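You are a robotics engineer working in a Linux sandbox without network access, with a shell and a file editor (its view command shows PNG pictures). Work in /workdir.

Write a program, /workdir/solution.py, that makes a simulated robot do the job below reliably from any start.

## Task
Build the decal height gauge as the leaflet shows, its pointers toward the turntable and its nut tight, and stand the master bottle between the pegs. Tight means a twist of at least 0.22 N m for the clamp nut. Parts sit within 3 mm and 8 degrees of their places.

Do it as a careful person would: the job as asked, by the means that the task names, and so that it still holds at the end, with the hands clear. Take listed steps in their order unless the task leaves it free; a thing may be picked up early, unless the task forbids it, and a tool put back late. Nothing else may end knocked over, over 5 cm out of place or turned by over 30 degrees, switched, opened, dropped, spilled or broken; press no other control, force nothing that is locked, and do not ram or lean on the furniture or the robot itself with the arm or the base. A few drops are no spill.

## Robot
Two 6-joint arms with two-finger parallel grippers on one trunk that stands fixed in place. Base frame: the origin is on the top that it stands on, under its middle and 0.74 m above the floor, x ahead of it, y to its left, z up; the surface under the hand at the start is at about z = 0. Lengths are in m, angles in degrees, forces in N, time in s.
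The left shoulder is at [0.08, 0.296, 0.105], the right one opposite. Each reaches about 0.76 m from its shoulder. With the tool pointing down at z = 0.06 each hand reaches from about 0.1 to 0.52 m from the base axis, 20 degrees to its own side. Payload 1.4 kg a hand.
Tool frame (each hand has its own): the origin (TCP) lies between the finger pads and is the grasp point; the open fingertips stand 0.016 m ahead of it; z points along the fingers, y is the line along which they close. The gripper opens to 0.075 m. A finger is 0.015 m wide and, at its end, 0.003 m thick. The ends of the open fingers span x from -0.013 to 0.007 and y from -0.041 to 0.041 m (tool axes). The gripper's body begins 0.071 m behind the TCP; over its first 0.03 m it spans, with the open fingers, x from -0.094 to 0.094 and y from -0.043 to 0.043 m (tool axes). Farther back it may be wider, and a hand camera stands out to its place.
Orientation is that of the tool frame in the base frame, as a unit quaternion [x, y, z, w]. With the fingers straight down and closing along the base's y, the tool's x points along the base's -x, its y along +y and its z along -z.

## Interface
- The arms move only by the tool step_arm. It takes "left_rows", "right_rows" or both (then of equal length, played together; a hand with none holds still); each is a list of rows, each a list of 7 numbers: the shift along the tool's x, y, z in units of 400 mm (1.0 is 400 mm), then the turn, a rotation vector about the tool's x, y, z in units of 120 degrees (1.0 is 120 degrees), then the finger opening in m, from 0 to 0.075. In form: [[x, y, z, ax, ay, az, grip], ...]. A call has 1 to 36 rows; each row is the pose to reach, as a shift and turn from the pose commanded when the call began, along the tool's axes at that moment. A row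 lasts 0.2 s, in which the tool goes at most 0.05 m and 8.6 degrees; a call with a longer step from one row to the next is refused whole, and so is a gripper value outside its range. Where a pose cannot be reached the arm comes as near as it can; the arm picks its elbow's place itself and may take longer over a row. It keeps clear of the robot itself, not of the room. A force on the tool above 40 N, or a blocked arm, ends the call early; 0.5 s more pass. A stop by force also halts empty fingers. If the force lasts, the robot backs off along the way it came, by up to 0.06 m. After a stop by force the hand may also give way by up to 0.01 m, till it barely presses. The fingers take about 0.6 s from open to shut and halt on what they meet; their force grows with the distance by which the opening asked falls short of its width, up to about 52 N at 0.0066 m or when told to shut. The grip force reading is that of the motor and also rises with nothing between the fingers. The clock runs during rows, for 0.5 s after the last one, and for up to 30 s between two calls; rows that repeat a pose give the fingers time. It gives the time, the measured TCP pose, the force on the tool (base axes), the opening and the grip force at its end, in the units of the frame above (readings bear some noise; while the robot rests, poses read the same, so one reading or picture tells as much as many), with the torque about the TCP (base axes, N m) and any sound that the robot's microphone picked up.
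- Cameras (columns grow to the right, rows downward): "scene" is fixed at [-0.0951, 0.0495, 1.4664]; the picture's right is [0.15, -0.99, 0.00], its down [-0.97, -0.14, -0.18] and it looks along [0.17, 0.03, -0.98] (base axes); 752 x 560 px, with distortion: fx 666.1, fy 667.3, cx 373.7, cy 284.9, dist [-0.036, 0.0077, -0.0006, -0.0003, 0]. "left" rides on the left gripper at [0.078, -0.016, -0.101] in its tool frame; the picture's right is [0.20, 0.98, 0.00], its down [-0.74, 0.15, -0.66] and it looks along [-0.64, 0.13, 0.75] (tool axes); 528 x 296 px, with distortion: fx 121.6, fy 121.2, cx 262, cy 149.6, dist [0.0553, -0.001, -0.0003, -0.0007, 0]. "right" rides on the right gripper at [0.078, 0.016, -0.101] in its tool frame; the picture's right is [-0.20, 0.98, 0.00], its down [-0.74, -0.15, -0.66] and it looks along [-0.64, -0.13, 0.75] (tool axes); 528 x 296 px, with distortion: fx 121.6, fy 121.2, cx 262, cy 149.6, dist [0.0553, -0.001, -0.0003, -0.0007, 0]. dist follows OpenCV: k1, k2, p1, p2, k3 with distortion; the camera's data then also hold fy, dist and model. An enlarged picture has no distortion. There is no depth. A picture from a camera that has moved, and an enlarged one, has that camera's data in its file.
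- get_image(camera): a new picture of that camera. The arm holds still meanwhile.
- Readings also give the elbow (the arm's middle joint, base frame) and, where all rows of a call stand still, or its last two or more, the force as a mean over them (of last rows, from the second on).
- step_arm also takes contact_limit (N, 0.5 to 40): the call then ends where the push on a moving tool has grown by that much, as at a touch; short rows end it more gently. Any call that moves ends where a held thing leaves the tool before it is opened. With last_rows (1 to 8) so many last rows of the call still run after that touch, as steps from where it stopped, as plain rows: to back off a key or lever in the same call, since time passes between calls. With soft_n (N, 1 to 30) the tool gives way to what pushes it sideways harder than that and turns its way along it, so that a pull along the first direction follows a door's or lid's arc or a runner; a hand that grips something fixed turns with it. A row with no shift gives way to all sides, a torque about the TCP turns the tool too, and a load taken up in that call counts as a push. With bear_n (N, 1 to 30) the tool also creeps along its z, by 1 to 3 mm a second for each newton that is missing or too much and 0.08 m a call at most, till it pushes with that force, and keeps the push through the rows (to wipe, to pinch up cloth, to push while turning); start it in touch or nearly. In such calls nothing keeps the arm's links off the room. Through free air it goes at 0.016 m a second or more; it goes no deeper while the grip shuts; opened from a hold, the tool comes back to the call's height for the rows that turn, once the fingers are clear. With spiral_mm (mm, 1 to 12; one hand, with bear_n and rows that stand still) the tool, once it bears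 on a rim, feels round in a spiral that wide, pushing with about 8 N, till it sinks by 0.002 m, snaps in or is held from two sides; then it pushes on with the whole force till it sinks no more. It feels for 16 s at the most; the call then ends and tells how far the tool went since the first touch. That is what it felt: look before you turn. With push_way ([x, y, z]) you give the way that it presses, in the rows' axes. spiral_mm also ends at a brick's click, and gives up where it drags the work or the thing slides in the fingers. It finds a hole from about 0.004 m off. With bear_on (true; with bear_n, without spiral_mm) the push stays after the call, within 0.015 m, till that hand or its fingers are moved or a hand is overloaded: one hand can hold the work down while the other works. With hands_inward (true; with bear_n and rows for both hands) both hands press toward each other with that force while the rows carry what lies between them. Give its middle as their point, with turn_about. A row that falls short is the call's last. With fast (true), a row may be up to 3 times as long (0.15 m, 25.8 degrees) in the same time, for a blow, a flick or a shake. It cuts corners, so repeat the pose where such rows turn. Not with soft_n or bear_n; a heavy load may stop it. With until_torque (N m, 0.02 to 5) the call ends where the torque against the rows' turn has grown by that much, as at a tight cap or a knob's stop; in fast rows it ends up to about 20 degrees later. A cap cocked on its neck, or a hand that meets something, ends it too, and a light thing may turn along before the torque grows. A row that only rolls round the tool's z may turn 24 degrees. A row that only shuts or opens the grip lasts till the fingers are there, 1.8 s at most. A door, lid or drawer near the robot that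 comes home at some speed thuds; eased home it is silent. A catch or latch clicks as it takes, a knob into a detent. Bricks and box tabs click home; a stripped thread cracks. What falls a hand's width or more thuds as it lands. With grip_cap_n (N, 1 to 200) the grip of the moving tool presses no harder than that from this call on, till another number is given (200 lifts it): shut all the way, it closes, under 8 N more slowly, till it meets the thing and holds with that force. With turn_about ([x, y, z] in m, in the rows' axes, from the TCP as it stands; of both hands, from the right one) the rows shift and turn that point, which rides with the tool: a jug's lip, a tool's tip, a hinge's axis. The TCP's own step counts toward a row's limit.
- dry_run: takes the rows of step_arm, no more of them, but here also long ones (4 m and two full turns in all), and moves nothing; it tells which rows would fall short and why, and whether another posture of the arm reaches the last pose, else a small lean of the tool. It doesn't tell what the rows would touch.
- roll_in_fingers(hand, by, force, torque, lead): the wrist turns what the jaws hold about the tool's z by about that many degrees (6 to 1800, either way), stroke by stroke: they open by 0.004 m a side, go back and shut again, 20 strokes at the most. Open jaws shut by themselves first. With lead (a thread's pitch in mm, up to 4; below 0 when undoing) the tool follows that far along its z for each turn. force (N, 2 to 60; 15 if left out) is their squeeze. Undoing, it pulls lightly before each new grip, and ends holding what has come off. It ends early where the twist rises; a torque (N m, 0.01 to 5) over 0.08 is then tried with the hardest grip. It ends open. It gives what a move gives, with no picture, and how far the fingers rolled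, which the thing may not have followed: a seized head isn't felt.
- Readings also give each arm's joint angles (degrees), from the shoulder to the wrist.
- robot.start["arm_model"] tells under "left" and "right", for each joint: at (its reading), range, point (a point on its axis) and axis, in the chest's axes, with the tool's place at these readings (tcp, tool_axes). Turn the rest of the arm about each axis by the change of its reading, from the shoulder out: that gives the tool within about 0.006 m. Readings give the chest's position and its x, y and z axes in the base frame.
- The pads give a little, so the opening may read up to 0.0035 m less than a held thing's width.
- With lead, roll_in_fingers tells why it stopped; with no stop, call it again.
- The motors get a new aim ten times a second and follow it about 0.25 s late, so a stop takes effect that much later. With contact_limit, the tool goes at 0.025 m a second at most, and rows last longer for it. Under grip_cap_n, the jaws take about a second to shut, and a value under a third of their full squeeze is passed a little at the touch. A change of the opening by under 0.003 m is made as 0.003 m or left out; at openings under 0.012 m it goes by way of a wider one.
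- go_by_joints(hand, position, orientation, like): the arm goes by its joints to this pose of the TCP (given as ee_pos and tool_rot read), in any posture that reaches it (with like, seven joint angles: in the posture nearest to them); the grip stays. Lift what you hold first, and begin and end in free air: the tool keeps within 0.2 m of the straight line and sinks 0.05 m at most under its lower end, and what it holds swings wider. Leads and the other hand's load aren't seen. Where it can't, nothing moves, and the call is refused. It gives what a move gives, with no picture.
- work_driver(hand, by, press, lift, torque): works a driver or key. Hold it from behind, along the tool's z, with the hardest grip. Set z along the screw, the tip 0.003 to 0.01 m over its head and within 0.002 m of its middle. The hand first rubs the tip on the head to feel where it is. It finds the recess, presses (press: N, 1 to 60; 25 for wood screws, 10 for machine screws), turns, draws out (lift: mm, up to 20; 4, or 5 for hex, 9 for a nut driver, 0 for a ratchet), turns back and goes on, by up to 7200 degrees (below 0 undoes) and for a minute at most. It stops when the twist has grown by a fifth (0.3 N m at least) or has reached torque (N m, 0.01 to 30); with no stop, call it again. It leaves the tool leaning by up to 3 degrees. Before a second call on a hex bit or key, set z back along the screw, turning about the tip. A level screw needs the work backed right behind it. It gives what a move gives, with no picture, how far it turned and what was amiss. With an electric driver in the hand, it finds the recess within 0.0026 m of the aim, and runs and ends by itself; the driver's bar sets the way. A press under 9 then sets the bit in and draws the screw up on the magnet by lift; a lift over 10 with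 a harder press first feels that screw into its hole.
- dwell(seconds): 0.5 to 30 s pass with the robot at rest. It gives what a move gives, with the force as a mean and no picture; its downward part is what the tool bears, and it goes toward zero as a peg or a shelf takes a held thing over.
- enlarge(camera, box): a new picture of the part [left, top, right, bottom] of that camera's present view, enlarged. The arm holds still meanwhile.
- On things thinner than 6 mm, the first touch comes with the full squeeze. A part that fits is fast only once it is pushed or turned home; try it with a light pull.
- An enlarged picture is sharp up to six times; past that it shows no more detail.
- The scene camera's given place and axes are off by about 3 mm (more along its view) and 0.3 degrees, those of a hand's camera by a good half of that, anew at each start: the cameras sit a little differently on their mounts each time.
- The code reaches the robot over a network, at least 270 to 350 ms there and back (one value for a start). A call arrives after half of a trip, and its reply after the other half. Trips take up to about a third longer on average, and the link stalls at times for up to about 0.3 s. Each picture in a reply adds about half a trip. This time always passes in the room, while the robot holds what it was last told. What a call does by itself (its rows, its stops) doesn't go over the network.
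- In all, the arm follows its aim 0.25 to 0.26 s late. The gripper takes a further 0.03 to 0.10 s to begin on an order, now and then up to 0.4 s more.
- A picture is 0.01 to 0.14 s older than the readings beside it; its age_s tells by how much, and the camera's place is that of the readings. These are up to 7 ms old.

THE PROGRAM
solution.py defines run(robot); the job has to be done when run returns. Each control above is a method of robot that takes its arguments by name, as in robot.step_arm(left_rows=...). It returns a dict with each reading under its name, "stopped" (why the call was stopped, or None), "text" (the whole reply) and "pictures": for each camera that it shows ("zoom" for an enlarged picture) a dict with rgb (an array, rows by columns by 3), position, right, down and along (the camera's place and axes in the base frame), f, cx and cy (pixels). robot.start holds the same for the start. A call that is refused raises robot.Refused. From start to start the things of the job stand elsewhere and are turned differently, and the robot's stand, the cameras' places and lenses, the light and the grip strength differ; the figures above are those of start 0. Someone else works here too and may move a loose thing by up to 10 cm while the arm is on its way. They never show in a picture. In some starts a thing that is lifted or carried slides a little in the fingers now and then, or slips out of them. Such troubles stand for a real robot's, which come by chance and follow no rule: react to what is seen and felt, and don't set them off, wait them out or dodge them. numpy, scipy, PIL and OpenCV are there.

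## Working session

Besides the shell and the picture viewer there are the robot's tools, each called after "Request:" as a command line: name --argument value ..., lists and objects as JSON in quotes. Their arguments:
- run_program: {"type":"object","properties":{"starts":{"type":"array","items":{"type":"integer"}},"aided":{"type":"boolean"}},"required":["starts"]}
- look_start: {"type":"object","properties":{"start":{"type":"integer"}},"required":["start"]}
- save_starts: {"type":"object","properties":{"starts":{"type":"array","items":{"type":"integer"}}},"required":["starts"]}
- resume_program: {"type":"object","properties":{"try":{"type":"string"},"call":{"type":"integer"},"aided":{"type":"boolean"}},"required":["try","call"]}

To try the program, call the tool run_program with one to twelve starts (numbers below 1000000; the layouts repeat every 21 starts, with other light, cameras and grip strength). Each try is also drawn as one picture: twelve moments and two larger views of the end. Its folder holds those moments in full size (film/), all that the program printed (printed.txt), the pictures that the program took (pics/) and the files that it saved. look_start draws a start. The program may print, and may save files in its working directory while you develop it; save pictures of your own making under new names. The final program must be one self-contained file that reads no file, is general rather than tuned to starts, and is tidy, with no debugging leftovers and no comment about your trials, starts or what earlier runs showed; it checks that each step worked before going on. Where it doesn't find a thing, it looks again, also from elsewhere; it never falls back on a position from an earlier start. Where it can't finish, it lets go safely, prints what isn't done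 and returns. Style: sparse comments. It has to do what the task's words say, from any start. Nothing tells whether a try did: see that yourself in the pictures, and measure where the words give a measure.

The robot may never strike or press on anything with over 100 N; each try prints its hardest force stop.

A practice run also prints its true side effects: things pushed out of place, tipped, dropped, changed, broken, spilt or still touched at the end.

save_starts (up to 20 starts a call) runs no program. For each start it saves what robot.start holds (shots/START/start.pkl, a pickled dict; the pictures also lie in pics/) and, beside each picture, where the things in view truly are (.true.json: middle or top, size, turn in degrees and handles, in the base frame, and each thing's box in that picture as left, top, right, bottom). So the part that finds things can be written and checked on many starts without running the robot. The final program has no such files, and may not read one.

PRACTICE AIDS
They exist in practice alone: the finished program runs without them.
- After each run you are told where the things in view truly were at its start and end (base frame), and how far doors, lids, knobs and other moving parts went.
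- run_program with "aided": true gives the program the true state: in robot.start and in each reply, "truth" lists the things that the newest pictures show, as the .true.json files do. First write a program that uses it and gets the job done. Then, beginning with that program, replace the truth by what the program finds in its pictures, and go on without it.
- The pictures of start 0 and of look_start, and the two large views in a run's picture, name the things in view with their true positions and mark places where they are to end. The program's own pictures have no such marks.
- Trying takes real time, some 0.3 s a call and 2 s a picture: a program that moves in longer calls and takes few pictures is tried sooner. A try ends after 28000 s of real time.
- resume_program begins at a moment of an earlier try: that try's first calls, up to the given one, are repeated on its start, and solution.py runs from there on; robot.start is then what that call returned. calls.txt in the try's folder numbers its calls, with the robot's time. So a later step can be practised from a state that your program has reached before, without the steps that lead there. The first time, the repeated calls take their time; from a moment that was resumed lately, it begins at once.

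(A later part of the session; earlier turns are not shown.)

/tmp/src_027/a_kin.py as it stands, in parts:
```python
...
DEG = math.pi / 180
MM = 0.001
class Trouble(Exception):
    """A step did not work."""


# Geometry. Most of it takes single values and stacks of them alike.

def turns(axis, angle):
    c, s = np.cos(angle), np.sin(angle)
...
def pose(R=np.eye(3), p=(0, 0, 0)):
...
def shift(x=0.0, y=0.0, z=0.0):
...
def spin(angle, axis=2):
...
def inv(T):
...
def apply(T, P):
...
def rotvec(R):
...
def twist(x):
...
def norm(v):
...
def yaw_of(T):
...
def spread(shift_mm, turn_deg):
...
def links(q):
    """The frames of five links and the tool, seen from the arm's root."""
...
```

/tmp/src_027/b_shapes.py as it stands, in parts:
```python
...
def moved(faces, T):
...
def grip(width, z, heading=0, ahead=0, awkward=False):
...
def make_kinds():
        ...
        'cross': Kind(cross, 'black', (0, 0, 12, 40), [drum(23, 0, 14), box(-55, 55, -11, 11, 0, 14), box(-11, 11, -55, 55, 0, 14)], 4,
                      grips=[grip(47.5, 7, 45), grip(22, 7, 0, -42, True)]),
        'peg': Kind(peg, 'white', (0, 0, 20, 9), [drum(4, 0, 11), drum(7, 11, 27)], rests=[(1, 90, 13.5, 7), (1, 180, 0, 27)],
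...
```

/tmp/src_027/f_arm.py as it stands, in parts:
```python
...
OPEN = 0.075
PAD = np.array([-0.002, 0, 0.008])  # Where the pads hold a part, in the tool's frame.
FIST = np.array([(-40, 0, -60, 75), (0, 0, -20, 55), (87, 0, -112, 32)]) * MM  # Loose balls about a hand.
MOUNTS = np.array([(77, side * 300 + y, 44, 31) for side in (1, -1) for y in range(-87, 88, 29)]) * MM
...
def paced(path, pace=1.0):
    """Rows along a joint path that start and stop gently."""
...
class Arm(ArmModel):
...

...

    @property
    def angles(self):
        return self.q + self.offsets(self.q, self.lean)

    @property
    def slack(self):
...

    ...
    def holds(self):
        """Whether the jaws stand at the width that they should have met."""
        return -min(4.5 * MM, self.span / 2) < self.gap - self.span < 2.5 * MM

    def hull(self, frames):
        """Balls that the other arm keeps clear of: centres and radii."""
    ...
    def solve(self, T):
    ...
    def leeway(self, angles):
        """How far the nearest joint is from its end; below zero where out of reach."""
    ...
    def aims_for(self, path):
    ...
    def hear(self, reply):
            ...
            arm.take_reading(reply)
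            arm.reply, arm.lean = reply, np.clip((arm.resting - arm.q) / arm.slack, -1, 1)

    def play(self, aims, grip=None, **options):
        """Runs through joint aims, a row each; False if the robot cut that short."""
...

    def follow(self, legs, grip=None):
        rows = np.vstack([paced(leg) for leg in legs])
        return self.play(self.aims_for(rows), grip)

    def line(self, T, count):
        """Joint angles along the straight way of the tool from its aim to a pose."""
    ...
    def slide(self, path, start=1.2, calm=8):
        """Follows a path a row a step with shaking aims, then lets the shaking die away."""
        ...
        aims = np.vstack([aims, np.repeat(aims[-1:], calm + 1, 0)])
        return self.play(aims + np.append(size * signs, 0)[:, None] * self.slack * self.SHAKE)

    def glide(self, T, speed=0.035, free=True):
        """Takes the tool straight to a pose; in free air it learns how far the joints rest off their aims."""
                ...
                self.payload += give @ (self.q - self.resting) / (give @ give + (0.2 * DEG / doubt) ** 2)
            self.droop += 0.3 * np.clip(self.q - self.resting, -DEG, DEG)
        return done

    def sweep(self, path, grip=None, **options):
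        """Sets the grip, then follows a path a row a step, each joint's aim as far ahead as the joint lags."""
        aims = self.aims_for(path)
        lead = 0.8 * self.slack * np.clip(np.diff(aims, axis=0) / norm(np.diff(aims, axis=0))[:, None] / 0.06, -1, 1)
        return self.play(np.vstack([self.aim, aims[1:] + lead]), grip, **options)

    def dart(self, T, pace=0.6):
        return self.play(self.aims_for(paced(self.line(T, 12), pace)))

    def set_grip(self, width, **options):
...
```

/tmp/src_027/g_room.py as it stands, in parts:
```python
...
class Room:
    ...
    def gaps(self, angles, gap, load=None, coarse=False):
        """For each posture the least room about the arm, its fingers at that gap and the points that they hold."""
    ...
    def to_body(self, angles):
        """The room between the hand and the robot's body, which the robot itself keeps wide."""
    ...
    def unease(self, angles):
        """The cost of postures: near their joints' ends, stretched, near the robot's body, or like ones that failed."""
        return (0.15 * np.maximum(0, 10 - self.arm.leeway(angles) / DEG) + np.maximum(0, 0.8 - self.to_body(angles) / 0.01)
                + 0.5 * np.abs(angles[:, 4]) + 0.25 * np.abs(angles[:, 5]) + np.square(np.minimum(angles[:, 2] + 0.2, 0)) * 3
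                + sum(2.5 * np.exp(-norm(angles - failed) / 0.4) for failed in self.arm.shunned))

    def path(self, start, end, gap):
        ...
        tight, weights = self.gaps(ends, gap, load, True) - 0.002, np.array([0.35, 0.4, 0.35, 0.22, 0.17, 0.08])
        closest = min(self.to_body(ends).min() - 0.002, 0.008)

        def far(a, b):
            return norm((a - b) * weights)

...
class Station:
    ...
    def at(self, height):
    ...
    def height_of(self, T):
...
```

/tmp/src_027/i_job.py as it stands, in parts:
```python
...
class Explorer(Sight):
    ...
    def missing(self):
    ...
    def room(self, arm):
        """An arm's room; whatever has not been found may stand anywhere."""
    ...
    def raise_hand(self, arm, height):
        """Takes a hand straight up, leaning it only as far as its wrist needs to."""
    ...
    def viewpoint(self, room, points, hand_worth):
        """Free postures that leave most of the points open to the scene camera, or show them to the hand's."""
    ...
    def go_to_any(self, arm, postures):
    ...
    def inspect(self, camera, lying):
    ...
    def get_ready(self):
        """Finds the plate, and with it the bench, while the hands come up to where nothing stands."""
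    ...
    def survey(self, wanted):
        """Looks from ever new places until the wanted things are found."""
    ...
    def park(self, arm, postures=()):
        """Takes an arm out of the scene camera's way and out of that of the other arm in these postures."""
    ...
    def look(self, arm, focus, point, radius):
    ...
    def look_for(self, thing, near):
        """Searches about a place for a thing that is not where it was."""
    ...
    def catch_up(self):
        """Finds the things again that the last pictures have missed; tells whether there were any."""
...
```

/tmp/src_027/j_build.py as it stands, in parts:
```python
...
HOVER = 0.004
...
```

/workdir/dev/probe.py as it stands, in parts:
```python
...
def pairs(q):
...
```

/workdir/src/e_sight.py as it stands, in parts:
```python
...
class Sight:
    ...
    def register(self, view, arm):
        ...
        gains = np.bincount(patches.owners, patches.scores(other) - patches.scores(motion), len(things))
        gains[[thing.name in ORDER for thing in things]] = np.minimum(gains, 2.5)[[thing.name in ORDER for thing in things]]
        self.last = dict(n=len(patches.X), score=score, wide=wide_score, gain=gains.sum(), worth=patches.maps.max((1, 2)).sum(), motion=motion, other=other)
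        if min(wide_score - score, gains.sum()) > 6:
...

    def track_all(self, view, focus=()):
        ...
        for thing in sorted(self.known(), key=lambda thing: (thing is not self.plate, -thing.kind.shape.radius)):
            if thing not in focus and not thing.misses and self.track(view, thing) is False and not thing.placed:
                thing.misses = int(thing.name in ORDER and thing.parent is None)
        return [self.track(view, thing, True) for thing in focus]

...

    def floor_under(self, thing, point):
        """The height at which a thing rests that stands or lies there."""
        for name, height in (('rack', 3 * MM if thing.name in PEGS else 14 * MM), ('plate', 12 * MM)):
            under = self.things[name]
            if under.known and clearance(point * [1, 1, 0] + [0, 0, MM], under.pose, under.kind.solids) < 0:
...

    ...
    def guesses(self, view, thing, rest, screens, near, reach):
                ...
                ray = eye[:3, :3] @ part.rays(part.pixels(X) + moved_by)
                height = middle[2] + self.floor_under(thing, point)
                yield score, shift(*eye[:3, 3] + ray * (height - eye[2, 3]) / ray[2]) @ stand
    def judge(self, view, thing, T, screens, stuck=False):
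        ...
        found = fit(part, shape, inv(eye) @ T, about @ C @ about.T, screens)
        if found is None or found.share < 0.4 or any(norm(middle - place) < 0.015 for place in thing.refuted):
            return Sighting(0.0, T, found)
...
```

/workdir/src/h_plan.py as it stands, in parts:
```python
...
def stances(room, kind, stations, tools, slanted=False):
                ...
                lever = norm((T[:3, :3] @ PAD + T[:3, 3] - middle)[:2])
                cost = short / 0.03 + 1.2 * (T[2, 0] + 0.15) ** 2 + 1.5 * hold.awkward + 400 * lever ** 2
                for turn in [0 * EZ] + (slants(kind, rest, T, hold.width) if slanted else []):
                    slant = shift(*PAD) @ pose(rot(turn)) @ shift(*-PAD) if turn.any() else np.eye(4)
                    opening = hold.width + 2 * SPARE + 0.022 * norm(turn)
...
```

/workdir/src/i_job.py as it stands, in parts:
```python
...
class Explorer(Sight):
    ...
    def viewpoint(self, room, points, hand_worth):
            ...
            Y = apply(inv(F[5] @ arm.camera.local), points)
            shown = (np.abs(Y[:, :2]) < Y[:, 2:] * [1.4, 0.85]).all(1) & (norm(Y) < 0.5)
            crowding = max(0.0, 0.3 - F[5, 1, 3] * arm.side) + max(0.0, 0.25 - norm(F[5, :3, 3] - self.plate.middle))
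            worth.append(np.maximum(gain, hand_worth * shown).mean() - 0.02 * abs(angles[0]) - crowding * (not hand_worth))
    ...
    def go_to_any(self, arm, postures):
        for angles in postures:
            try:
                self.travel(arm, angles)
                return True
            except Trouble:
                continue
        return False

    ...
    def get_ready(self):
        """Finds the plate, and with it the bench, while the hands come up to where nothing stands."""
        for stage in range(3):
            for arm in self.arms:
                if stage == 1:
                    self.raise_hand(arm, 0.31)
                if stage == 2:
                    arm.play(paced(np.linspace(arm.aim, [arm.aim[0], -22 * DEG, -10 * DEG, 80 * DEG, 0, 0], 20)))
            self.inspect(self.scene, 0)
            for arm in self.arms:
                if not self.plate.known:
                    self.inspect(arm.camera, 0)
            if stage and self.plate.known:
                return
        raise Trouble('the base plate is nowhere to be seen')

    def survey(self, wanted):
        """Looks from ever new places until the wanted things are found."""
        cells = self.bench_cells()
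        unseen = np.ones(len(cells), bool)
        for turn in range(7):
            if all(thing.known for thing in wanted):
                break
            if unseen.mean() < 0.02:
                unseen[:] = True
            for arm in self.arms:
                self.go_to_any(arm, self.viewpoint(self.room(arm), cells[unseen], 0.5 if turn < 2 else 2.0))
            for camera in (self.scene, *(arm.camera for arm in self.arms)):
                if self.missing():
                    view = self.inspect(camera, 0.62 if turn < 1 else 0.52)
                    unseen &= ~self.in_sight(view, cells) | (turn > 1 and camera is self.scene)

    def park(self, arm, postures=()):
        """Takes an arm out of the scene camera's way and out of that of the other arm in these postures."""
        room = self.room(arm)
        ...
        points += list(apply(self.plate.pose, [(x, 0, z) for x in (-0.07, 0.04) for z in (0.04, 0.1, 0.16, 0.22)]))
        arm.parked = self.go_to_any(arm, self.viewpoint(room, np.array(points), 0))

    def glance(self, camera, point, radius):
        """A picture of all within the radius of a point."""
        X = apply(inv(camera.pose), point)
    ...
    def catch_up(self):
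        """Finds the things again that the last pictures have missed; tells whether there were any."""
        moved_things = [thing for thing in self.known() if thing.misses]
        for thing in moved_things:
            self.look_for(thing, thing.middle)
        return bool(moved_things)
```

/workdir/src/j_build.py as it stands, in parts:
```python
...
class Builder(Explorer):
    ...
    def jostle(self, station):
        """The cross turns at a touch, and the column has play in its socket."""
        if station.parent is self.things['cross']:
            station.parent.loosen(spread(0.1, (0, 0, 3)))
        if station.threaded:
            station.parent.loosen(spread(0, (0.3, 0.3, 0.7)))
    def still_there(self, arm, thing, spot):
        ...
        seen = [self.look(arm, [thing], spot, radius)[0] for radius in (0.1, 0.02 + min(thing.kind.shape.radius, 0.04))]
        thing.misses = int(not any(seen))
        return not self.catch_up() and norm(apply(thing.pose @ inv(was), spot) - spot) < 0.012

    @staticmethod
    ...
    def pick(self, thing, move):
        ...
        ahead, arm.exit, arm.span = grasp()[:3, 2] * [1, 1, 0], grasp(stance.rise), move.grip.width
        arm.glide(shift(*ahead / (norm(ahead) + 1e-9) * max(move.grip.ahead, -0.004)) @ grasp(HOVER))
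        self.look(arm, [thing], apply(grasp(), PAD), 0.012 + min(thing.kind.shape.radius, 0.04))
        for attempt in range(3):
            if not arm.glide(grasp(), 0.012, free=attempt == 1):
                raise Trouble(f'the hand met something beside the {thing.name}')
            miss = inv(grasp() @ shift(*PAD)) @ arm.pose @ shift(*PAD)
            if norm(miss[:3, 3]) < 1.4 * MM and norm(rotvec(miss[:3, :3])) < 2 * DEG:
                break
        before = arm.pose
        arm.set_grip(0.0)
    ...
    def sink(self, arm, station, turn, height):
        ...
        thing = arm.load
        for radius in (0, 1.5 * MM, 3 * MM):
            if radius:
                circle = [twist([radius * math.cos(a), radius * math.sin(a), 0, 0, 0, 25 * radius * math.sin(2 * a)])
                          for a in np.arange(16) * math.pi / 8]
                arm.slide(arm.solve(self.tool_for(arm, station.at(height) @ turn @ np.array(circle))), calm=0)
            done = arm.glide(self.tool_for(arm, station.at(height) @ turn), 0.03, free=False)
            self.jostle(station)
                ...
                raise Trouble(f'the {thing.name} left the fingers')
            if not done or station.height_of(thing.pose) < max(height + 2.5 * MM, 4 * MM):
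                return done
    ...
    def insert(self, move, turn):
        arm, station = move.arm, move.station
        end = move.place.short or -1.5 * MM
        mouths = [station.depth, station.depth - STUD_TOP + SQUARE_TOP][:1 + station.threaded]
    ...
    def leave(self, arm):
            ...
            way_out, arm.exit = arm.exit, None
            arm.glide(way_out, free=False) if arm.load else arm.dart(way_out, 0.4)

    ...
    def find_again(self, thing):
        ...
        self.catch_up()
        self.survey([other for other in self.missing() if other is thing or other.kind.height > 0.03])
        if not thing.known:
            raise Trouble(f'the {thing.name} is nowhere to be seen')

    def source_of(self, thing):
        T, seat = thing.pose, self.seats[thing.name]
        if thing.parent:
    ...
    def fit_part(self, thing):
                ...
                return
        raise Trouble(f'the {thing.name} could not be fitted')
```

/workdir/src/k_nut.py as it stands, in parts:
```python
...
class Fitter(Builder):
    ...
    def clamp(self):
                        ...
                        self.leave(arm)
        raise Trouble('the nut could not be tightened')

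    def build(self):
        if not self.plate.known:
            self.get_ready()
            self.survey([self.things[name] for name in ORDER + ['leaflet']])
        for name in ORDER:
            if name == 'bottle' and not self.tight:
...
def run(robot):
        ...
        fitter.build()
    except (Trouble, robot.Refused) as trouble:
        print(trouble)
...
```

```bash
cd /workdir; cat > /tmp/ed.py <<'E'
def ed(p, *pairs):
    p='/workdir/src/'+p if '/' not in p else p
    s=open(p).read()
    for a,b in zip(pairs[::2],pairs[1::2]):
        assert s.count(a)==1,(p,s.count(a),a)
        s=s.replace(a,b)
    open(p,'w').write(s)
E
cat > /tmp/e1.py <<'E'
import sys; sys.path.insert(0,'/tmp')
from ed import ed
ed('b_shapes.py',"grip(47.5, 7, 45)","grip(52, 7, 45)")
ed('f_arm.py',
"(87, 0, -112, 32)]","(87, 0, -112, 38)]",
'''    @property
    def slack(self):
        """How far the joints lag behind their aims; they stick the harder the more they carry."""
        return ([0.3, 0.35, 0.3, 0.7, 0.7, 0.75] + np.abs(self.loads(self.q)) * [0, 0.12, 0.13, 0.15, 0.15, 0]) * DEG
''','''    def slack(self, q):
        """How far the joints lag behind their aims; they stick the harder the more they carry."""
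        return ([0.3, 0.35, 0.3, 0.7, 0.7, 0.75] + np.abs(self.loads(q)) * [0, 0.12, 0.13, 0.15, 0.15, 0]) * DEG
''',
'''        return -min(4.5 * MM, self.span / 2) < self.gap - self.span < 2.5 * MM
''','''        leeway = max(2.5 * MM, self.span / 8)
        return -min(leeway + 2 * MM, self.span / 2) < self.gap - self.span < leeway
''',
"np.clip((arm.resting - arm.q) / arm.slack, -1, 1)","np.clip((arm.resting - arm.q) / arm.slack(arm.q), -1, 1)",
'''    def follow(self, legs, grip=None):
        rows = np.vstack([paced(leg) for leg in legs])
        return self.play(self.aims_for(rows), grip)
''','''    def leading(self, path):
        """Aims for the steps of a path, each joint's as far ahead as that joint lags."""
        steps = np.diff(path, axis=0)
        ways = np.clip(steps / (norm(steps)[:, None] + 1e-9) / 0.06, -1, 1)
        return self.aims_for(path[1:]) + 0.8 * ways * [self.slack(q) for q in path[1:]]

    def follow(self, legs, grip=None, pace=1.0):
        path = np.vstack([legs[0][0], *(paced(leg, pace) for leg in legs)])
        aims = self.leading(path)
        return self.play(np.vstack([aims, aims[-1], self.aims_for(path[-1:])]), grip)
''',
"[:, None] * self.slack * self.SHAKE)","[:, None] * self.slack(self.q) * self.SHAKE)",
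'''            self.droop += 0.3 * np.clip(self.q - self.resting, -DEG, DEG)
''','''            if (np.abs(self.q - self.resting) < 1.3 * self.slack(self.q)).all():
                self.droop += 0.3 * (self.q - self.resting)
''',
'''        """Sets the grip, then follows a path a row a step, each joint's aim as far ahead as the joint lags."""
        aims = self.aims_for(path)
        lead = 0.8 * self.slack * np.clip(np.diff(aims, axis=0) / norm(np.diff(aims, axis=0))[:, None] / 0.06, -1, 1)
        return self.play(np.vstack([self.aim, aims[1:] + lead]), grip, **options)

    def dart(self, T, pace=0.6):
        return self.play(self.aims_for(paced(self.line(T, 12), pace)))
''','''        """Sets the grip, then follows a path a row a step."""
        return self.play(np.vstack([self.aim, self.leading(path)]), grip, **options)
''')
ed('g_room.py',
'''        closest = min(self.to_body(ends).min() - 0.002, 0.008)
''','''        closest = min(self.to_body(ends).min() - 0.002, 0.008)
        if tight[1] < -0.007:
            return None
''',
'''        return (0.15 * np.maximum(0, 10 - self.arm.leeway(angles) / DEG) + np.maximum(0, 0.8 - self.to_body(angles) / 0.01)
                + 0.5 * np.abs(angles[:, 4]) + 0.25 * np.abs(angles[:, 5]) + np.square(np.minimum(angles[:, 2] + 0.2, 0)) * 3
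''','''        swing, elbow, yaw, roll = np.abs(angles[:, 0]), angles[:, 2], np.abs(angles[:, 4]), np.abs(angles[:, 5])
        return (0.15 * np.maximum(0, 10 - self.arm.leeway(angles) / DEG) + np.maximum(0, 0.6 - self.to_body(angles) / 0.014) ** 2
                + 0.5 * yaw + 0.25 * roll + 3 * np.minimum(elbow + 0.2, 0) ** 2 + np.maximum(swing - 1.7, 0)
''')
ed('h_plan.py',
"+ 1.5 * hold.awkward + 400 * lever ** 2\n","+ 1.5 * hold.awkward + 400 * lever ** 2\n                cost += 0.4 * kind.weight * (1 - T[2, 2] ** 2)\n")
ed('e_sight.py',
'''        gains[[thing.name in ORDER for thing in things]] = np.minimum(gains, 2.5)[[thing.name in ORDER for thing in things]]
''','''        gains = np.minimum(gains, [99 if thing.name in ('plate', 'rack', 'holder') else 2.5 for thing in things])
''',
'''            if thing not in focus and not thing.misses and self.track(view, thing) is False and not thing.placed:
                thing.misses = int(thing.name in ORDER and thing.parent is None)
''','''            if thing not in focus and not thing.misses and self.track(view, thing) is False:
                telling = view.camera is self.scene or norm(thing.middle - view.camera.pose[:3, 3]) < 0.2
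                thing.misses = int(telling and thing.name in ORDER and thing.parent is None)
''',
'''    def floor_under(self, thing, point):
        """The height at which a thing rests that stands or lies there."""
        for name, height in (('rack', 3 * MM if thing.name in PEGS else 14 * MM), ('plate', 12 * MM)):
''','''    def floor_under(self, thing, rest, point):
        """The height at which a thing rests that stands or lies there; the rack has holes for the pegs."""
        for name, height in (('rack', 3 * MM if thing.name in PEGS and rest[2, 2] > 0.9 else 14 * MM), ('plate', 12 * MM)):
''',
"self.floor_under(thing, point)","self.floor_under(thing, rest, point)",
"any(norm(middle - place) < 0.015 for place in thing.refuted)","sum(norm(middle - place) < 0.015 for place in thing.refuted) > 1")
ed('a_kin.py','''    """A step did not work."""
''','''    """A step did not work."""


class Defeat(Exception):
    """Trying again is of no use."""
''')
ed('i_job.py',
'''            shown = (np.abs(Y[:, :2]) < Y[:, 2:] * [1.4, 0.85]).all(1) & (norm(Y) < 0.5)
''','''            behind_hand = (np.abs(Y[:, 0]) < 0.7 * Y[:, 2]) & (Y[:, 1] > 0)
            shown = (np.abs(Y[:, :2]) < Y[:, 2:] * [1.4, 0.85]).all(1) & (norm(Y) < 0.5) & ~behind_hand
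''',
'''        for stage in range(3):
            for arm in self.arms:
                if stage == 1:
                    self.raise_hand(arm, 0.31)
                if stage == 2:
                    arm.play(paced(np.linspace(arm.aim, [arm.aim[0], -22 * DEG, -10 * DEG, 80 * DEG, 0, 0], 20)))
            self.inspect(self.scene, 0)
            for arm in self.arms:
                if not self.plate.known:
                    self.inspect(arm.camera, 0)
            if stage and self.plate.known:
                return
        raise Trouble('the base plate is nowhere to be seen')
''','''        self.inspect(self.scene, 0)
        for arm in self.arms:
            if not self.plate.known:
                self.inspect(arm.camera, 0)
            self.raise_hand(arm, 0.31)
        self.inspect(self.scene, 0)
        for swing, roll in itertools.product((0, 35, -35), (100, 0, -100)):
            for arm in self.arms:
                if not self.plate.known:
                    posture = np.array([swing * arm.side, -22, -10, 80, 0, roll * arm.side]) * DEG
                    arm.follow([np.linspace(arm.angles, posture, 20)])
                    self.inspect(arm.camera, 0)
            if not self.plate.known:
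                self.inspect(self.scene, 0)
        if not self.plate.known:
            raise Defeat('the base plate is nowhere to be seen')

    def calibrate(self):
        """Shows the known things to each hand's camera, as the arms stand some degrees off their readings."""
        for turn in range(2):
            for arm in self.arms:
                points = [thing.middle for thing in self.known()] + list(apply(self.plate.pose, self.plate.kind.shape.skin[::16]))
                self.go_to_any(arm, self.viewpoint(self.room(arm), np.array(points), 10.0))
                self.inspect(arm.camera, 0)
                self.park(arm)
''',
'''        for angles in postures:
            room.balls = np.vstack([room.balls, arm.other.hull(arm.other.root.pose @ links(angles))])
        if arm.parked and room.gaps(arm.angles[None], OPEN, None, True)[0] > 0.02:
            return
''','''        for angles in postures:
            if np.isfinite(angles).all():
                room.balls = np.vstack([room.balls, arm.other.hull(arm.other.root.pose @ links(angles))])
        clear = room.gaps(arm.angles[None], OPEN, None, True)[0] > 0.02
        if arm.parked and clear:
            return
''',
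'''        arm.parked = self.go_to_any(arm, self.viewpoint(room, np.array(points), 0))
''','''        arm.parked = self.go_to_any(arm, self.viewpoint(room, np.array(points), 0))
        if len(postures) and not (arm.parked or clear):
            raise Trouble(f'the {arm.hand} arm cannot get out of the way')
''',
'''        """Finds the things again that the last pictures have missed; tells whether there were any."""
        moved_things = [thing for thing in self.known() if thing.misses]
        for thing in moved_things:
            self.look_for(thing, thing.middle)
        return bool(moved_things)
''','''        """Finds the things again that the last pictures have missed; tells whether any had moved."""
        missed = [(thing, thing.middle) for thing in self.known() if thing.misses]
        for thing, place in missed:
            self.look_for(thing, place)
        return any(not thing.known or norm(thing.middle - place) > 0.008 for thing, place in missed)
''')
ed('j_build.py',
'''        if station.parent is self.things['cross']:
            station.parent.loosen(spread(0.1, (0, 0, 3)))
''','''        cross, seat = self.things['cross'], self.seats['cross'].local
        if station.parent is cross:
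            level = shift(*(cross.local - seat)[:2, 3]) @ seat @ spin(yaw_of(inv(seat) @ cross.local))
            cross.attach(self.plate, level, spread((0.25, 0.25, 0.15), (0.2, 0.2, 3)))
''',
'''"""The cross turns at a touch, and the column has play in its socket."""''','''"""The cross turns and rocks at a touch, and the column has play in its socket."""''',
'''        thing.misses = int(not any(seen))
        return not self.catch_up() and norm(apply(thing.pose @ inv(was), spot) - spot) < 0.012
''','''        if not any(seen):
            thing.refuted.append(thing.middle)
            thing.misses = 1
        return not self.catch_up() and any(seen) and norm(apply(thing.pose @ inv(was), spot) - spot) < 0.012
''',
'''        arm.glide(shift(*ahead / (norm(ahead) + 1e-9) * max(move.grip.ahead, -0.004)) @ grasp(HOVER))
        self.look(arm, [thing], apply(grasp(), PAD), 0.012 + min(thing.kind.shape.radius, 0.04))
        for attempt in range(3):
            if not arm.glide(grasp(), 0.012, free=attempt == 1):
                raise Trouble(f'the hand met something beside the {thing.name}')
            miss = inv(grasp() @ shift(*PAD)) @ arm.pose @ shift(*PAD)
            if norm(miss[:3, 3]) < 1.4 * MM and norm(rotvec(miss[:3, :3])) < 2 * DEG:
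                break
''','''        back = shift(*ahead / (norm(ahead) + 1e-9) * max(move.grip.ahead, -0.004))
        if max(norm((T - back @ arm.exit)[:2, 3]) for T in (arm.pose, arm.aimed_pose)) > 2.5 * MM:
            arm.glide(back @ arm.exit)
        arm.glide(back @ grasp(HOVER))
        self.look(arm, [thing], apply(grasp(), PAD), 0.012 + min(thing.kind.shape.radius, 0.04))
        for attempt, allowed in enumerate((1.4, 1.8, 2.5, 4.5)):
            done = arm.glide(grasp(), 0.012, free=attempt > 0)
            miss = inv(grasp() @ shift(*PAD)) @ arm.pose @ shift(*PAD)
            if done and norm(miss[:3, 3]) < allowed * MM and norm(rotvec(miss[:3, :3])) < 2 * DEG:
                break
        else:
            raise Trouble(f'the hand met something beside the {thing.name}')
''',
'''        for radius in (0, 1.5 * MM, 3 * MM):
            if radius:
                circle = [twist([radius * math.cos(a), radius * math.sin(a), 0, 0, 0, 25 * radius * math.sin(2 * a)])
                          for a in np.arange(16) * math.pi / 8]
                arm.slide(arm.solve(self.tool_for(arm, station.at(height) @ turn @ np.array(circle))), calm=0)
''','''        for radius in (0, 2 * MM, 3.5 * MM):
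            if radius:
                lightly = station.at(max(height, station.height_of(thing.pose) - 3 * MM)) @ turn
                circle = [twist([radius * math.cos(a), radius * math.sin(a), 0, 0, 0, 20 * radius * math.sin(2 * a)])
                          for a in np.arange(24) * math.pi / 10]
                arm.slide(arm.solve(self.tool_for(arm, lightly @ np.array(circle))), calm=0)
''',
"< max(height + 2.5 * MM, 4 * MM):","< max(height + 2.5 * MM, (4 if station.parent else 10) * MM):",
"end = move.place.short or -1.5 * MM","end = move.place.short or -MM",
"arm.glide(way_out, free=False) if arm.load else arm.dart(way_out, 0.4)","arm.glide(way_out, free=False) if arm.load else arm.follow([arm.line(way_out, 12)], pace=0.4)",
'''        self.survey([other for other in self.missing() if other is thing or other.kind.height > 0.03])
        if not thing.known:
            raise Trouble(f'the {thing.name} is nowhere to be seen')
''','''        self.survey([other for other in self.missing() if other is thing or other.kind.height > 0.03])
        thing.refuted = thing.refuted if thing.known else []
        self.survey([thing])
        if not thing.known:
            raise Defeat(f'the {thing.name} is nowhere to be seen')
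''',
"raise Trouble(f'the {thing.name} could not be fitted')","raise Defeat(f'the {thing.name} could not be fitted')")
ed('k_nut.py',
"raise Trouble('the nut could not be tightened')","raise Defeat('the nut could not be tightened')",
"            self.get_ready()\n","            self.get_ready()\n            self.calibrate()\n",
"except (Trouble, robot.Refused) as trouble:","except (Trouble, Defeat, robot.Refused) as trouble:")
E
python /tmp/e1.py; grep -n "slack\|dart" src/*.py | grep -v c_vision; cat dev/plan.py
```

```text
src/e_sight.py:189:            X, slack = apply(inv(eye), point), max(0.6 * kind.spot_size, min(0.6 * span, 0.05))
src/e_sight.py:190:            part = view.part(X, 1.1 * norm(corners).max() + slack, 400)
src/e_sight.py:196:                score, moved_by = slide_fit(part, kind, inv(eye) @ shift(*point) @ stand, int(slack * scale + 4))
src/f_arm.py:46:    def slack(self, q):
src/f_arm.py:93:            arm.reply, arm.lean = reply, np.clip((arm.resting - arm.q) / arm.slack(arm.q), -1, 1)
src/f_arm.py:129:        return self.aims_for(path[1:]) + 0.8 * ways * [self.slack(q) for q in path[1:]]
src/f_arm.py:149:        return self.play(aims + np.append(size * signs, 0)[:, None] * self.slack(self.q) * self.SHAKE)
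src/f_arm.py:160:            if (np.abs(self.q - self.resting) < 1.3 * self.slack(self.q)).all():
from t import *

def world(s):
    W=Builder(types.SimpleNamespace(start=start(s))); l=load(s); V=views_of(W,l); w=stitch(V[:9]); W.learn_bench(w); P=plate_of(s)
    W.find(w,W.plate,0)
    if W.plate.known: P=W.plate.pose
    tr=truth(s); tr.update(plate=P,rack=P@shift(0.3055,-0.085),holder=P@shift(-0.15,-0.125))
    for n,T in tr.items(): W.settle(W.things[n],T,1)
    for t in W.missing(): W.find(w,t,0)
    if not W.things['leaflet'].known: W.settle(W.things['leaflet'],P@shift(-0.15,-0.235),1)
    for a in W.arms: a.aim=a.q.copy()
    return W
def put(a,q): a.q=q-a.offsets(q,0); a.aim=a.q.copy(); a.lean*=0
if __name__=='__main__':
  for s in [int(a) for a in sys.argv[1:]] or LAY:
    W=world(s); out=[]; t0=time.time(); absent=W.missing(); W.missing=lambda:[]
    W.travel=lambda a,q,grip=None: put(a,q)
    for a in W.arms: W.park(a)
    home=[a.angles for a in W.arms]
    for n in ORDER:
        t=W.things[n]; goal=W.seats[n]; txt=n[:3] if n not in STACK else n[0]+n.split()[1][0]
        for k in range(6 if t.known else 0):
            t1=time.time()
            try: p,m=W.next_step(t)
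            except Trouble as e: txt+=f':FAIL({time.time()-t1:.0f}s)'; break
            a=m.arm; q0=a.angles; slow=f'({time.time()-t1:.0f}s)'*(time.time()-t1>5)
            if isinstance(m,Pull):
                p1=Room(W,a).path(q0,a.solve(shift(*p.pose[:3,3]+0.025*EZ)@m.tool),0)
                txt+=f':PULL{a.hand[0]}{norm(m.way)*1000:.0f}c{m.cost:.0f}'+('' if p1 else 'P1')+slow; W.settle(p,shift(*m.way)@p.pose,1); continue
            q1=a.solve(shift(z=m.pick.rise)@p.pose@m.pick.tool@m.pick.slant); q2=a.solve(shift(z=m.place.rise)@m.station.at(0)@m.place.tool)
            tilt=math.acos(np.clip(-(p.pose@m.pick.tool)[2,2],-1,1))/DEG; sl=norm(rotvec(m.pick.slant[:3,:3]))/DEG
            p1=Room(W,a).path(q0,q1,m.pick.opening); put(a,q1); p.attach(a.fingers,inv(m.pick.tool),np.zeros(6)); a.load=p
            p2=Room(W,a).path(q1,q2,m.grip.width); a.load=None; W.settle(p,m.station.at(0),1); put(a,q0)
            txt+=':'+(f'[{p.name}]' if p is not t else '')+f'{a.hand[0]}{tilt:.0f}'+'A'*m.grip.awkward+(f'S{sl:.0f}' if sl else '')+(f'c{m.cost:.0f}' if m.cost>6 else '')+(f's{m.place.short*1000:.0f}' if m.place.short else '')+('' if p1 else 'P1')+('' if p2 else 'P2')+slow
            if m.station is goal: break
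        W.put_on(t,goal,goal.local); t.placed=True; out.append(txt)
    print(s,' '.join(out),f'{time.time()-t0:.0f}s',flush=True)
```

```bash
cd /workdir; ls; wc -l src/*; cat build.py; cat dev/w.py; ls resume.txt 2>/dev/null
```

```text
build.py
dev
pics
runs
shots
solution.py
src
start0
   146 src/a_kin.py
   179 src/b_shapes.py
   340 src/c_vision.py
   207 src/d_model.py
   254 src/e_sight.py
   169 src/f_arm.py
   149 src/g_room.py
   189 src/h_plan.py
   192 src/i_job.py
   340 src/j_build.py
   135 src/k_nut.py
  2300 total
import glob,sys
parts=[]
for f in sorted(glob.glob('/workdir/src/[a-z]_*.py'))+sys.argv[1:]:
    s=open(f).read()
    if '# ---\n' in s: s=s.split('# ---\n',1)[1]
    parts.append(s.strip('\n'))
open('/workdir/solution.py','w').write('\n\n\n'.join(parts)+'\n')
import os, pickle, glob, time, traceback, types
STOP = None
KN = {'bronze bush': 'bush', 'thrust bearing': 'bearing', 'turntable cross': 'cross', 'centring peg': 'peg', 'square column': 'column',
      'thick washer': 'washer', 'clamp nut': 'nut', 'master bottle': 'bottle'}
np.set_printoptions(precision=1, suppress=True, linewidth=200)


class Spy:
    k = 0

    def __init__(self, robot):
        self.r, self.start, self.Refused, self.n, self.t, self.truth = robot, robot.start, robot.Refused, 0, robot.start['time_s'], None

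    def __getattr__(self, name):
        def call(**kw):
            self.n += 1
            r = getattr(self.r, name)(**kw)
            self.t = r.get('time_s', self.t)
            if r.get('pictures'): self.truth = r.get('truth'); self.k += 1
            odd = [l for l in r['text'].split('\n') if 'sound' in l.lower() or 'reach' in l or 'heard' in l]
            if r.get('stopped') or odd: LOG('  !!', name, r.get('stopped'), odd)
            return r
        return call


def LOG(*a):
    with open('log.txt', 'a') as f: print(f'{SPY.n:4d} {SPY.t:6.1f}', *a, file=f)


_print = print
def print(*a, **k):
    _print(*a, **k)
    if not k: LOG('** ', *a)


def overlay(W, view):
    im = np.ascontiguousarray(view.rgb[..., ::-1]); eye = inv(view.camera.pose)
    for t in W.known():
        f = view.cache.get(t.name)
        if f is None: continue
        o = Outline(view, t.kind.shape, eye @ t.pose, W.screens(view, t))
        for p in view.pixels(apply(eye @ t.pose, o.P))[::2]:
            cv2.circle(im, tuple(np.round(p * 16).astype(int).tolist()), 6, (0, 255, 255) if f.score >= SEEN else (0, 0, 255), -1, cv2.LINE_AA, 4)
    return im


class Dev(Fitter):
    def twist_on(self, arm):
        r = arm.reply; n = inv(self.home.at(0)) @ arm.pose @ shift(*PAD); tw = Fitter.twist_on(arm)
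        LOG(f'  nut h {self.home.height_of(self.things["nut"].pose) * 1000:.2f} pad', n[:3, 3] * 1000, f'yaw {math.atan2(n[1, 1], n[0, 1]) / DEG:.1f} gap {arm.gap * 1000:.1f} tw {tw:.2f}')
        return tw

    def clamp(self):
        self.save('clamp'); LOG('== clamp'); super().clamp()

    def frames(self):
        out = {'scene': self.scene, **self.things}
        for a in self.arms: out.update({a.hand + 'root': a.root, a.hand + 'cam': a.camera, a.hand + 'fing': a.fingers, a.hand: a})
        return out

    def save(self, tag):
        F = self.frames(); names = {id(v): k for k, v in F.items()}; st = {}
        for k, f in F.items():
            d = {n: v for n, v in vars(f).items() if n not in ('belief', 'robot', 'other', 'kind', 'cached', 'camera', 'fingers', 'root', 'reply')}
            for n in ('parent', 'load'):
                if d.get(n) is not None: d[n] = names[id(d[n])]
            st[k] = d
        start = {k: v for k, v in self.first.items() if k != 'pictures'}
        start['pictures'] = {k: {**p, 'rgb': p['rgb'].shape} for k, p in self.first['pictures'].items()}
        pickle.dump(dict(st=st, tight=self.tight, x=self.belief.x, P=self.belief.P.astype(np.float64), start=start, n=SPY.n), open(f'ck_{SPY.n:04d}_{tag.replace(" ", "_")}.pkl', 'wb'))

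    def restore(self, ck):
        self.tight = ck.get('tight', False); F = self.frames(); self.belief.x, self.belief.P = ck['x'], ck['P']
        for k, d in ck['st'].items():
            for n, v in d.items():
                if n in ('low', 'high', 'ball_links', 'ball_places', 'radii'): continue
                setattr(F[k], n, F[v] if n in ('parent', 'load') and v is not None else v)

    def true_pose(self, thing):
        best = None
        for t in SPY.truth or ():
            if KN.get(t['name'], t['name']) == thing.name.rstrip(' 1234'):
                yaw = t['yaw'] * DEG; p = np.array([*t['centre'][:2], t['foot_top_z'][0]])
                if 'pointer' in thing.name: yaw += np.pi; p[:2] -= 0.0245 * np.array([np.cos(yaw), np.sin(yaw)])
                if thing.name == 'cross': yaw += np.pi / 4
                if best is None or norm(p - thing.pose[:3, 3]) < norm(best[0] - thing.pose[:3, 3]): best = p, yaw, t['tilt']
        return best

    def track_all(self, view, focus=()):
        t0 = time.process_time(); out = super().track_all(view, focus); txt = []
        for t in self.known():
            f = view.cache.get(t.name)
            if f is not None and (t in focus or t is self.plate or (f.score < SEEN and f.share > 0.5)):
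                tp = self.true_pose(t); e = ''
                if tp is not None and t in focus: e = f' e={(t.pose[:3, 3] - tp[0]) * 1000}' + (f'y{wrap(yaw_of(t.pose) - tp[1], 2 * np.pi / t.kind.folds) / DEG:.1f}' if t.kind.folds else '') + f't{tp[2]:.0f}'
                txt.append(f'{t.name} {f.score:.2f}/{f.share:.1f}{e}')
        fs = [view.cache[s].score for s in FINGERS.values() if view.cache.get(s)]
        LOG(f'    see {view.camera.name} z{view.f / view.camera.focal[0]:.1f}', '; '.join(txt), f'fing {np.round(fs, 2).tolist()}' if fs else '', f'{time.process_time() - t0:.1f}s')
        with open('views.pkl', 'ab') as f: pickle.dump(dict(n=SPY.n, k=SPY.k, cam=view.camera.name, f=view.f, centre=view.centre, eye=view.camera.pose, poses={t.name: t.pose for t in self.known()}, truth=SPY.truth, arms=[(a.fingers.pose, a.gap) for a in self.arms]), f)
        os.makedirs('ov', exist_ok=True); cv2.imwrite(f'ov/{SPY.n:04d}.jpg', overlay(self, view), [1, 88])
        return out

    def find(self, view, thing, *a):
        ok = super().find(view, thing, *a)
        if ok: LOG('    found', thing.name, thing.pose[:3, 3] * 1000, f'up {thing.pose[2, 2]:.1f}')
        return ok

    def fit_part(self, thing):
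        self.save(thing.name); LOG('==', thing.name)
        if thing.name == STOP: raise Trouble('dev stop')
        return super().fit_part(thing)

    def pick(self, thing, move):
        LOG(f' pick {thing.name} {move.arm.hand} grip {thing.kind.grips.index(move.grip)} tilt {math.acos(-(thing.pose @ move.pick.tool)[2, 2]) / DEG:.0f} slant {norm(rotvec(move.pick.slant[:3, :3])) / DEG:.0f} cost {move.cost:.1f} short {move.place.short * 1000:.0f}', 'relay' * (move.station.parent is None))
        return super().pick(thing, move)

    def draw_near(self, thing, pull):
        LOG(f' pull {thing.name} {pull.arm.hand} cost {pull.cost:.1f}', pull.way * 1000); return super().draw_near(thing, pull)

    def next_step(self, thing):
        t0 = time.process_time()
        try: return super().next_step(thing)
        finally: LOG(f'  planned in {time.process_time() - t0:.1f}s')

    def take_hold(self, arm, thing, stance):
        super().take_hold(arm, thing, stance); d = thing.local @ stance.tool
        LOG(f'  held gap {arm.gap * 1000:.1f} off', (apply(d, PAD) - PAD) * 1000, rotvec(d[:3, :3]) / DEG)

    def sink(self, arm, station, turn, height):
        m = inv(station.at(0) @ turn) @ arm.load.pose; ok = super().sink(arm, station, turn, height); n = inv(station.at(0) @ turn) @ arm.load.pose
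        LOG(f'  sink to {height * 1000:.1f}: from', m[:3, 3] * 1000, rotvec(m[:3, :3]) / DEG, 'got', n[:3, 3] * 1000, rotvec(n[:3, :3]) / DEG, ok, 'F', arm.reply[arm.hand + '_force'])
        return ok

    def travel(self, arm, angles, grip=None):
        t0 = time.process_time()
        super().travel(arm, angles, grip); LOG(f'  travel {arm.hand}', arm.q / DEG, f'{time.process_time() - t0:.1f}s')


_glide = Arm.glide
def glide(self, T, speed=0.035, free=True):
    ok = _glide(self, T, speed, free); d = inv(T) @ self.pose
    if free or not self.load: LOG('   glide err', (self.pose - T)[:3, 3] * 1000, f'{norm(rotvec(d[:3, :3])) / DEG:.1f} pay {self.payload:.1f} droop', self.droop / DEG, 'F', self.reply[self.hand + '_force'])
    return ok
Arm.glide = glide


_play = Arm.play
def play(self, aims, grip=None, **o):
    q0, a0 = self.q.copy(), self.aim.copy(); ok = _play(self, aims, grip, **o)
    with open('moves.pkl', 'ab') as f: pickle.dump(dict(n=SPY.n, hand=self.hand, q0=q0, a0=a0, aims=np.array(aims), q=self.q, pay=self.payload, held=bool(self.load), ok=ok, F=self.reply[self.hand + '_force'], M=self.reply[self.hand + '_ft_torque']), f)
    return ok
Arm.play = play
def run(robot):
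    global SPY
    SPY = Spy(robot); ck = None
    if os.path.exists('/workdir/resume.txt') and robot.start['time_s'] > 0:
        ck = pickle.load(open(glob.glob('/workdir/runs/' + open('/workdir/resume.txt').read().strip())[0], 'rb'))
        for p in ck['start']['pictures'].values(): p['rgb'] = np.zeros(p['rgb'], np.uint8)
        SPY.start, SPY.n = ck['start'], ck['n']
    W = Dev(SPY); W.first = SPY.start
    if ck:
        W.restore(ck)
        for a in W.arms: a.sure = False; a.droop = np.array([0, 0.2, 0.2, 0, 0, 0]) * DEG
    try:
        W.build(); print('DONE')
    except Exception as e:
        LOG(traceback.format_exc()); print(repr(e))
    W.save('end')
    W.stand_back()
```

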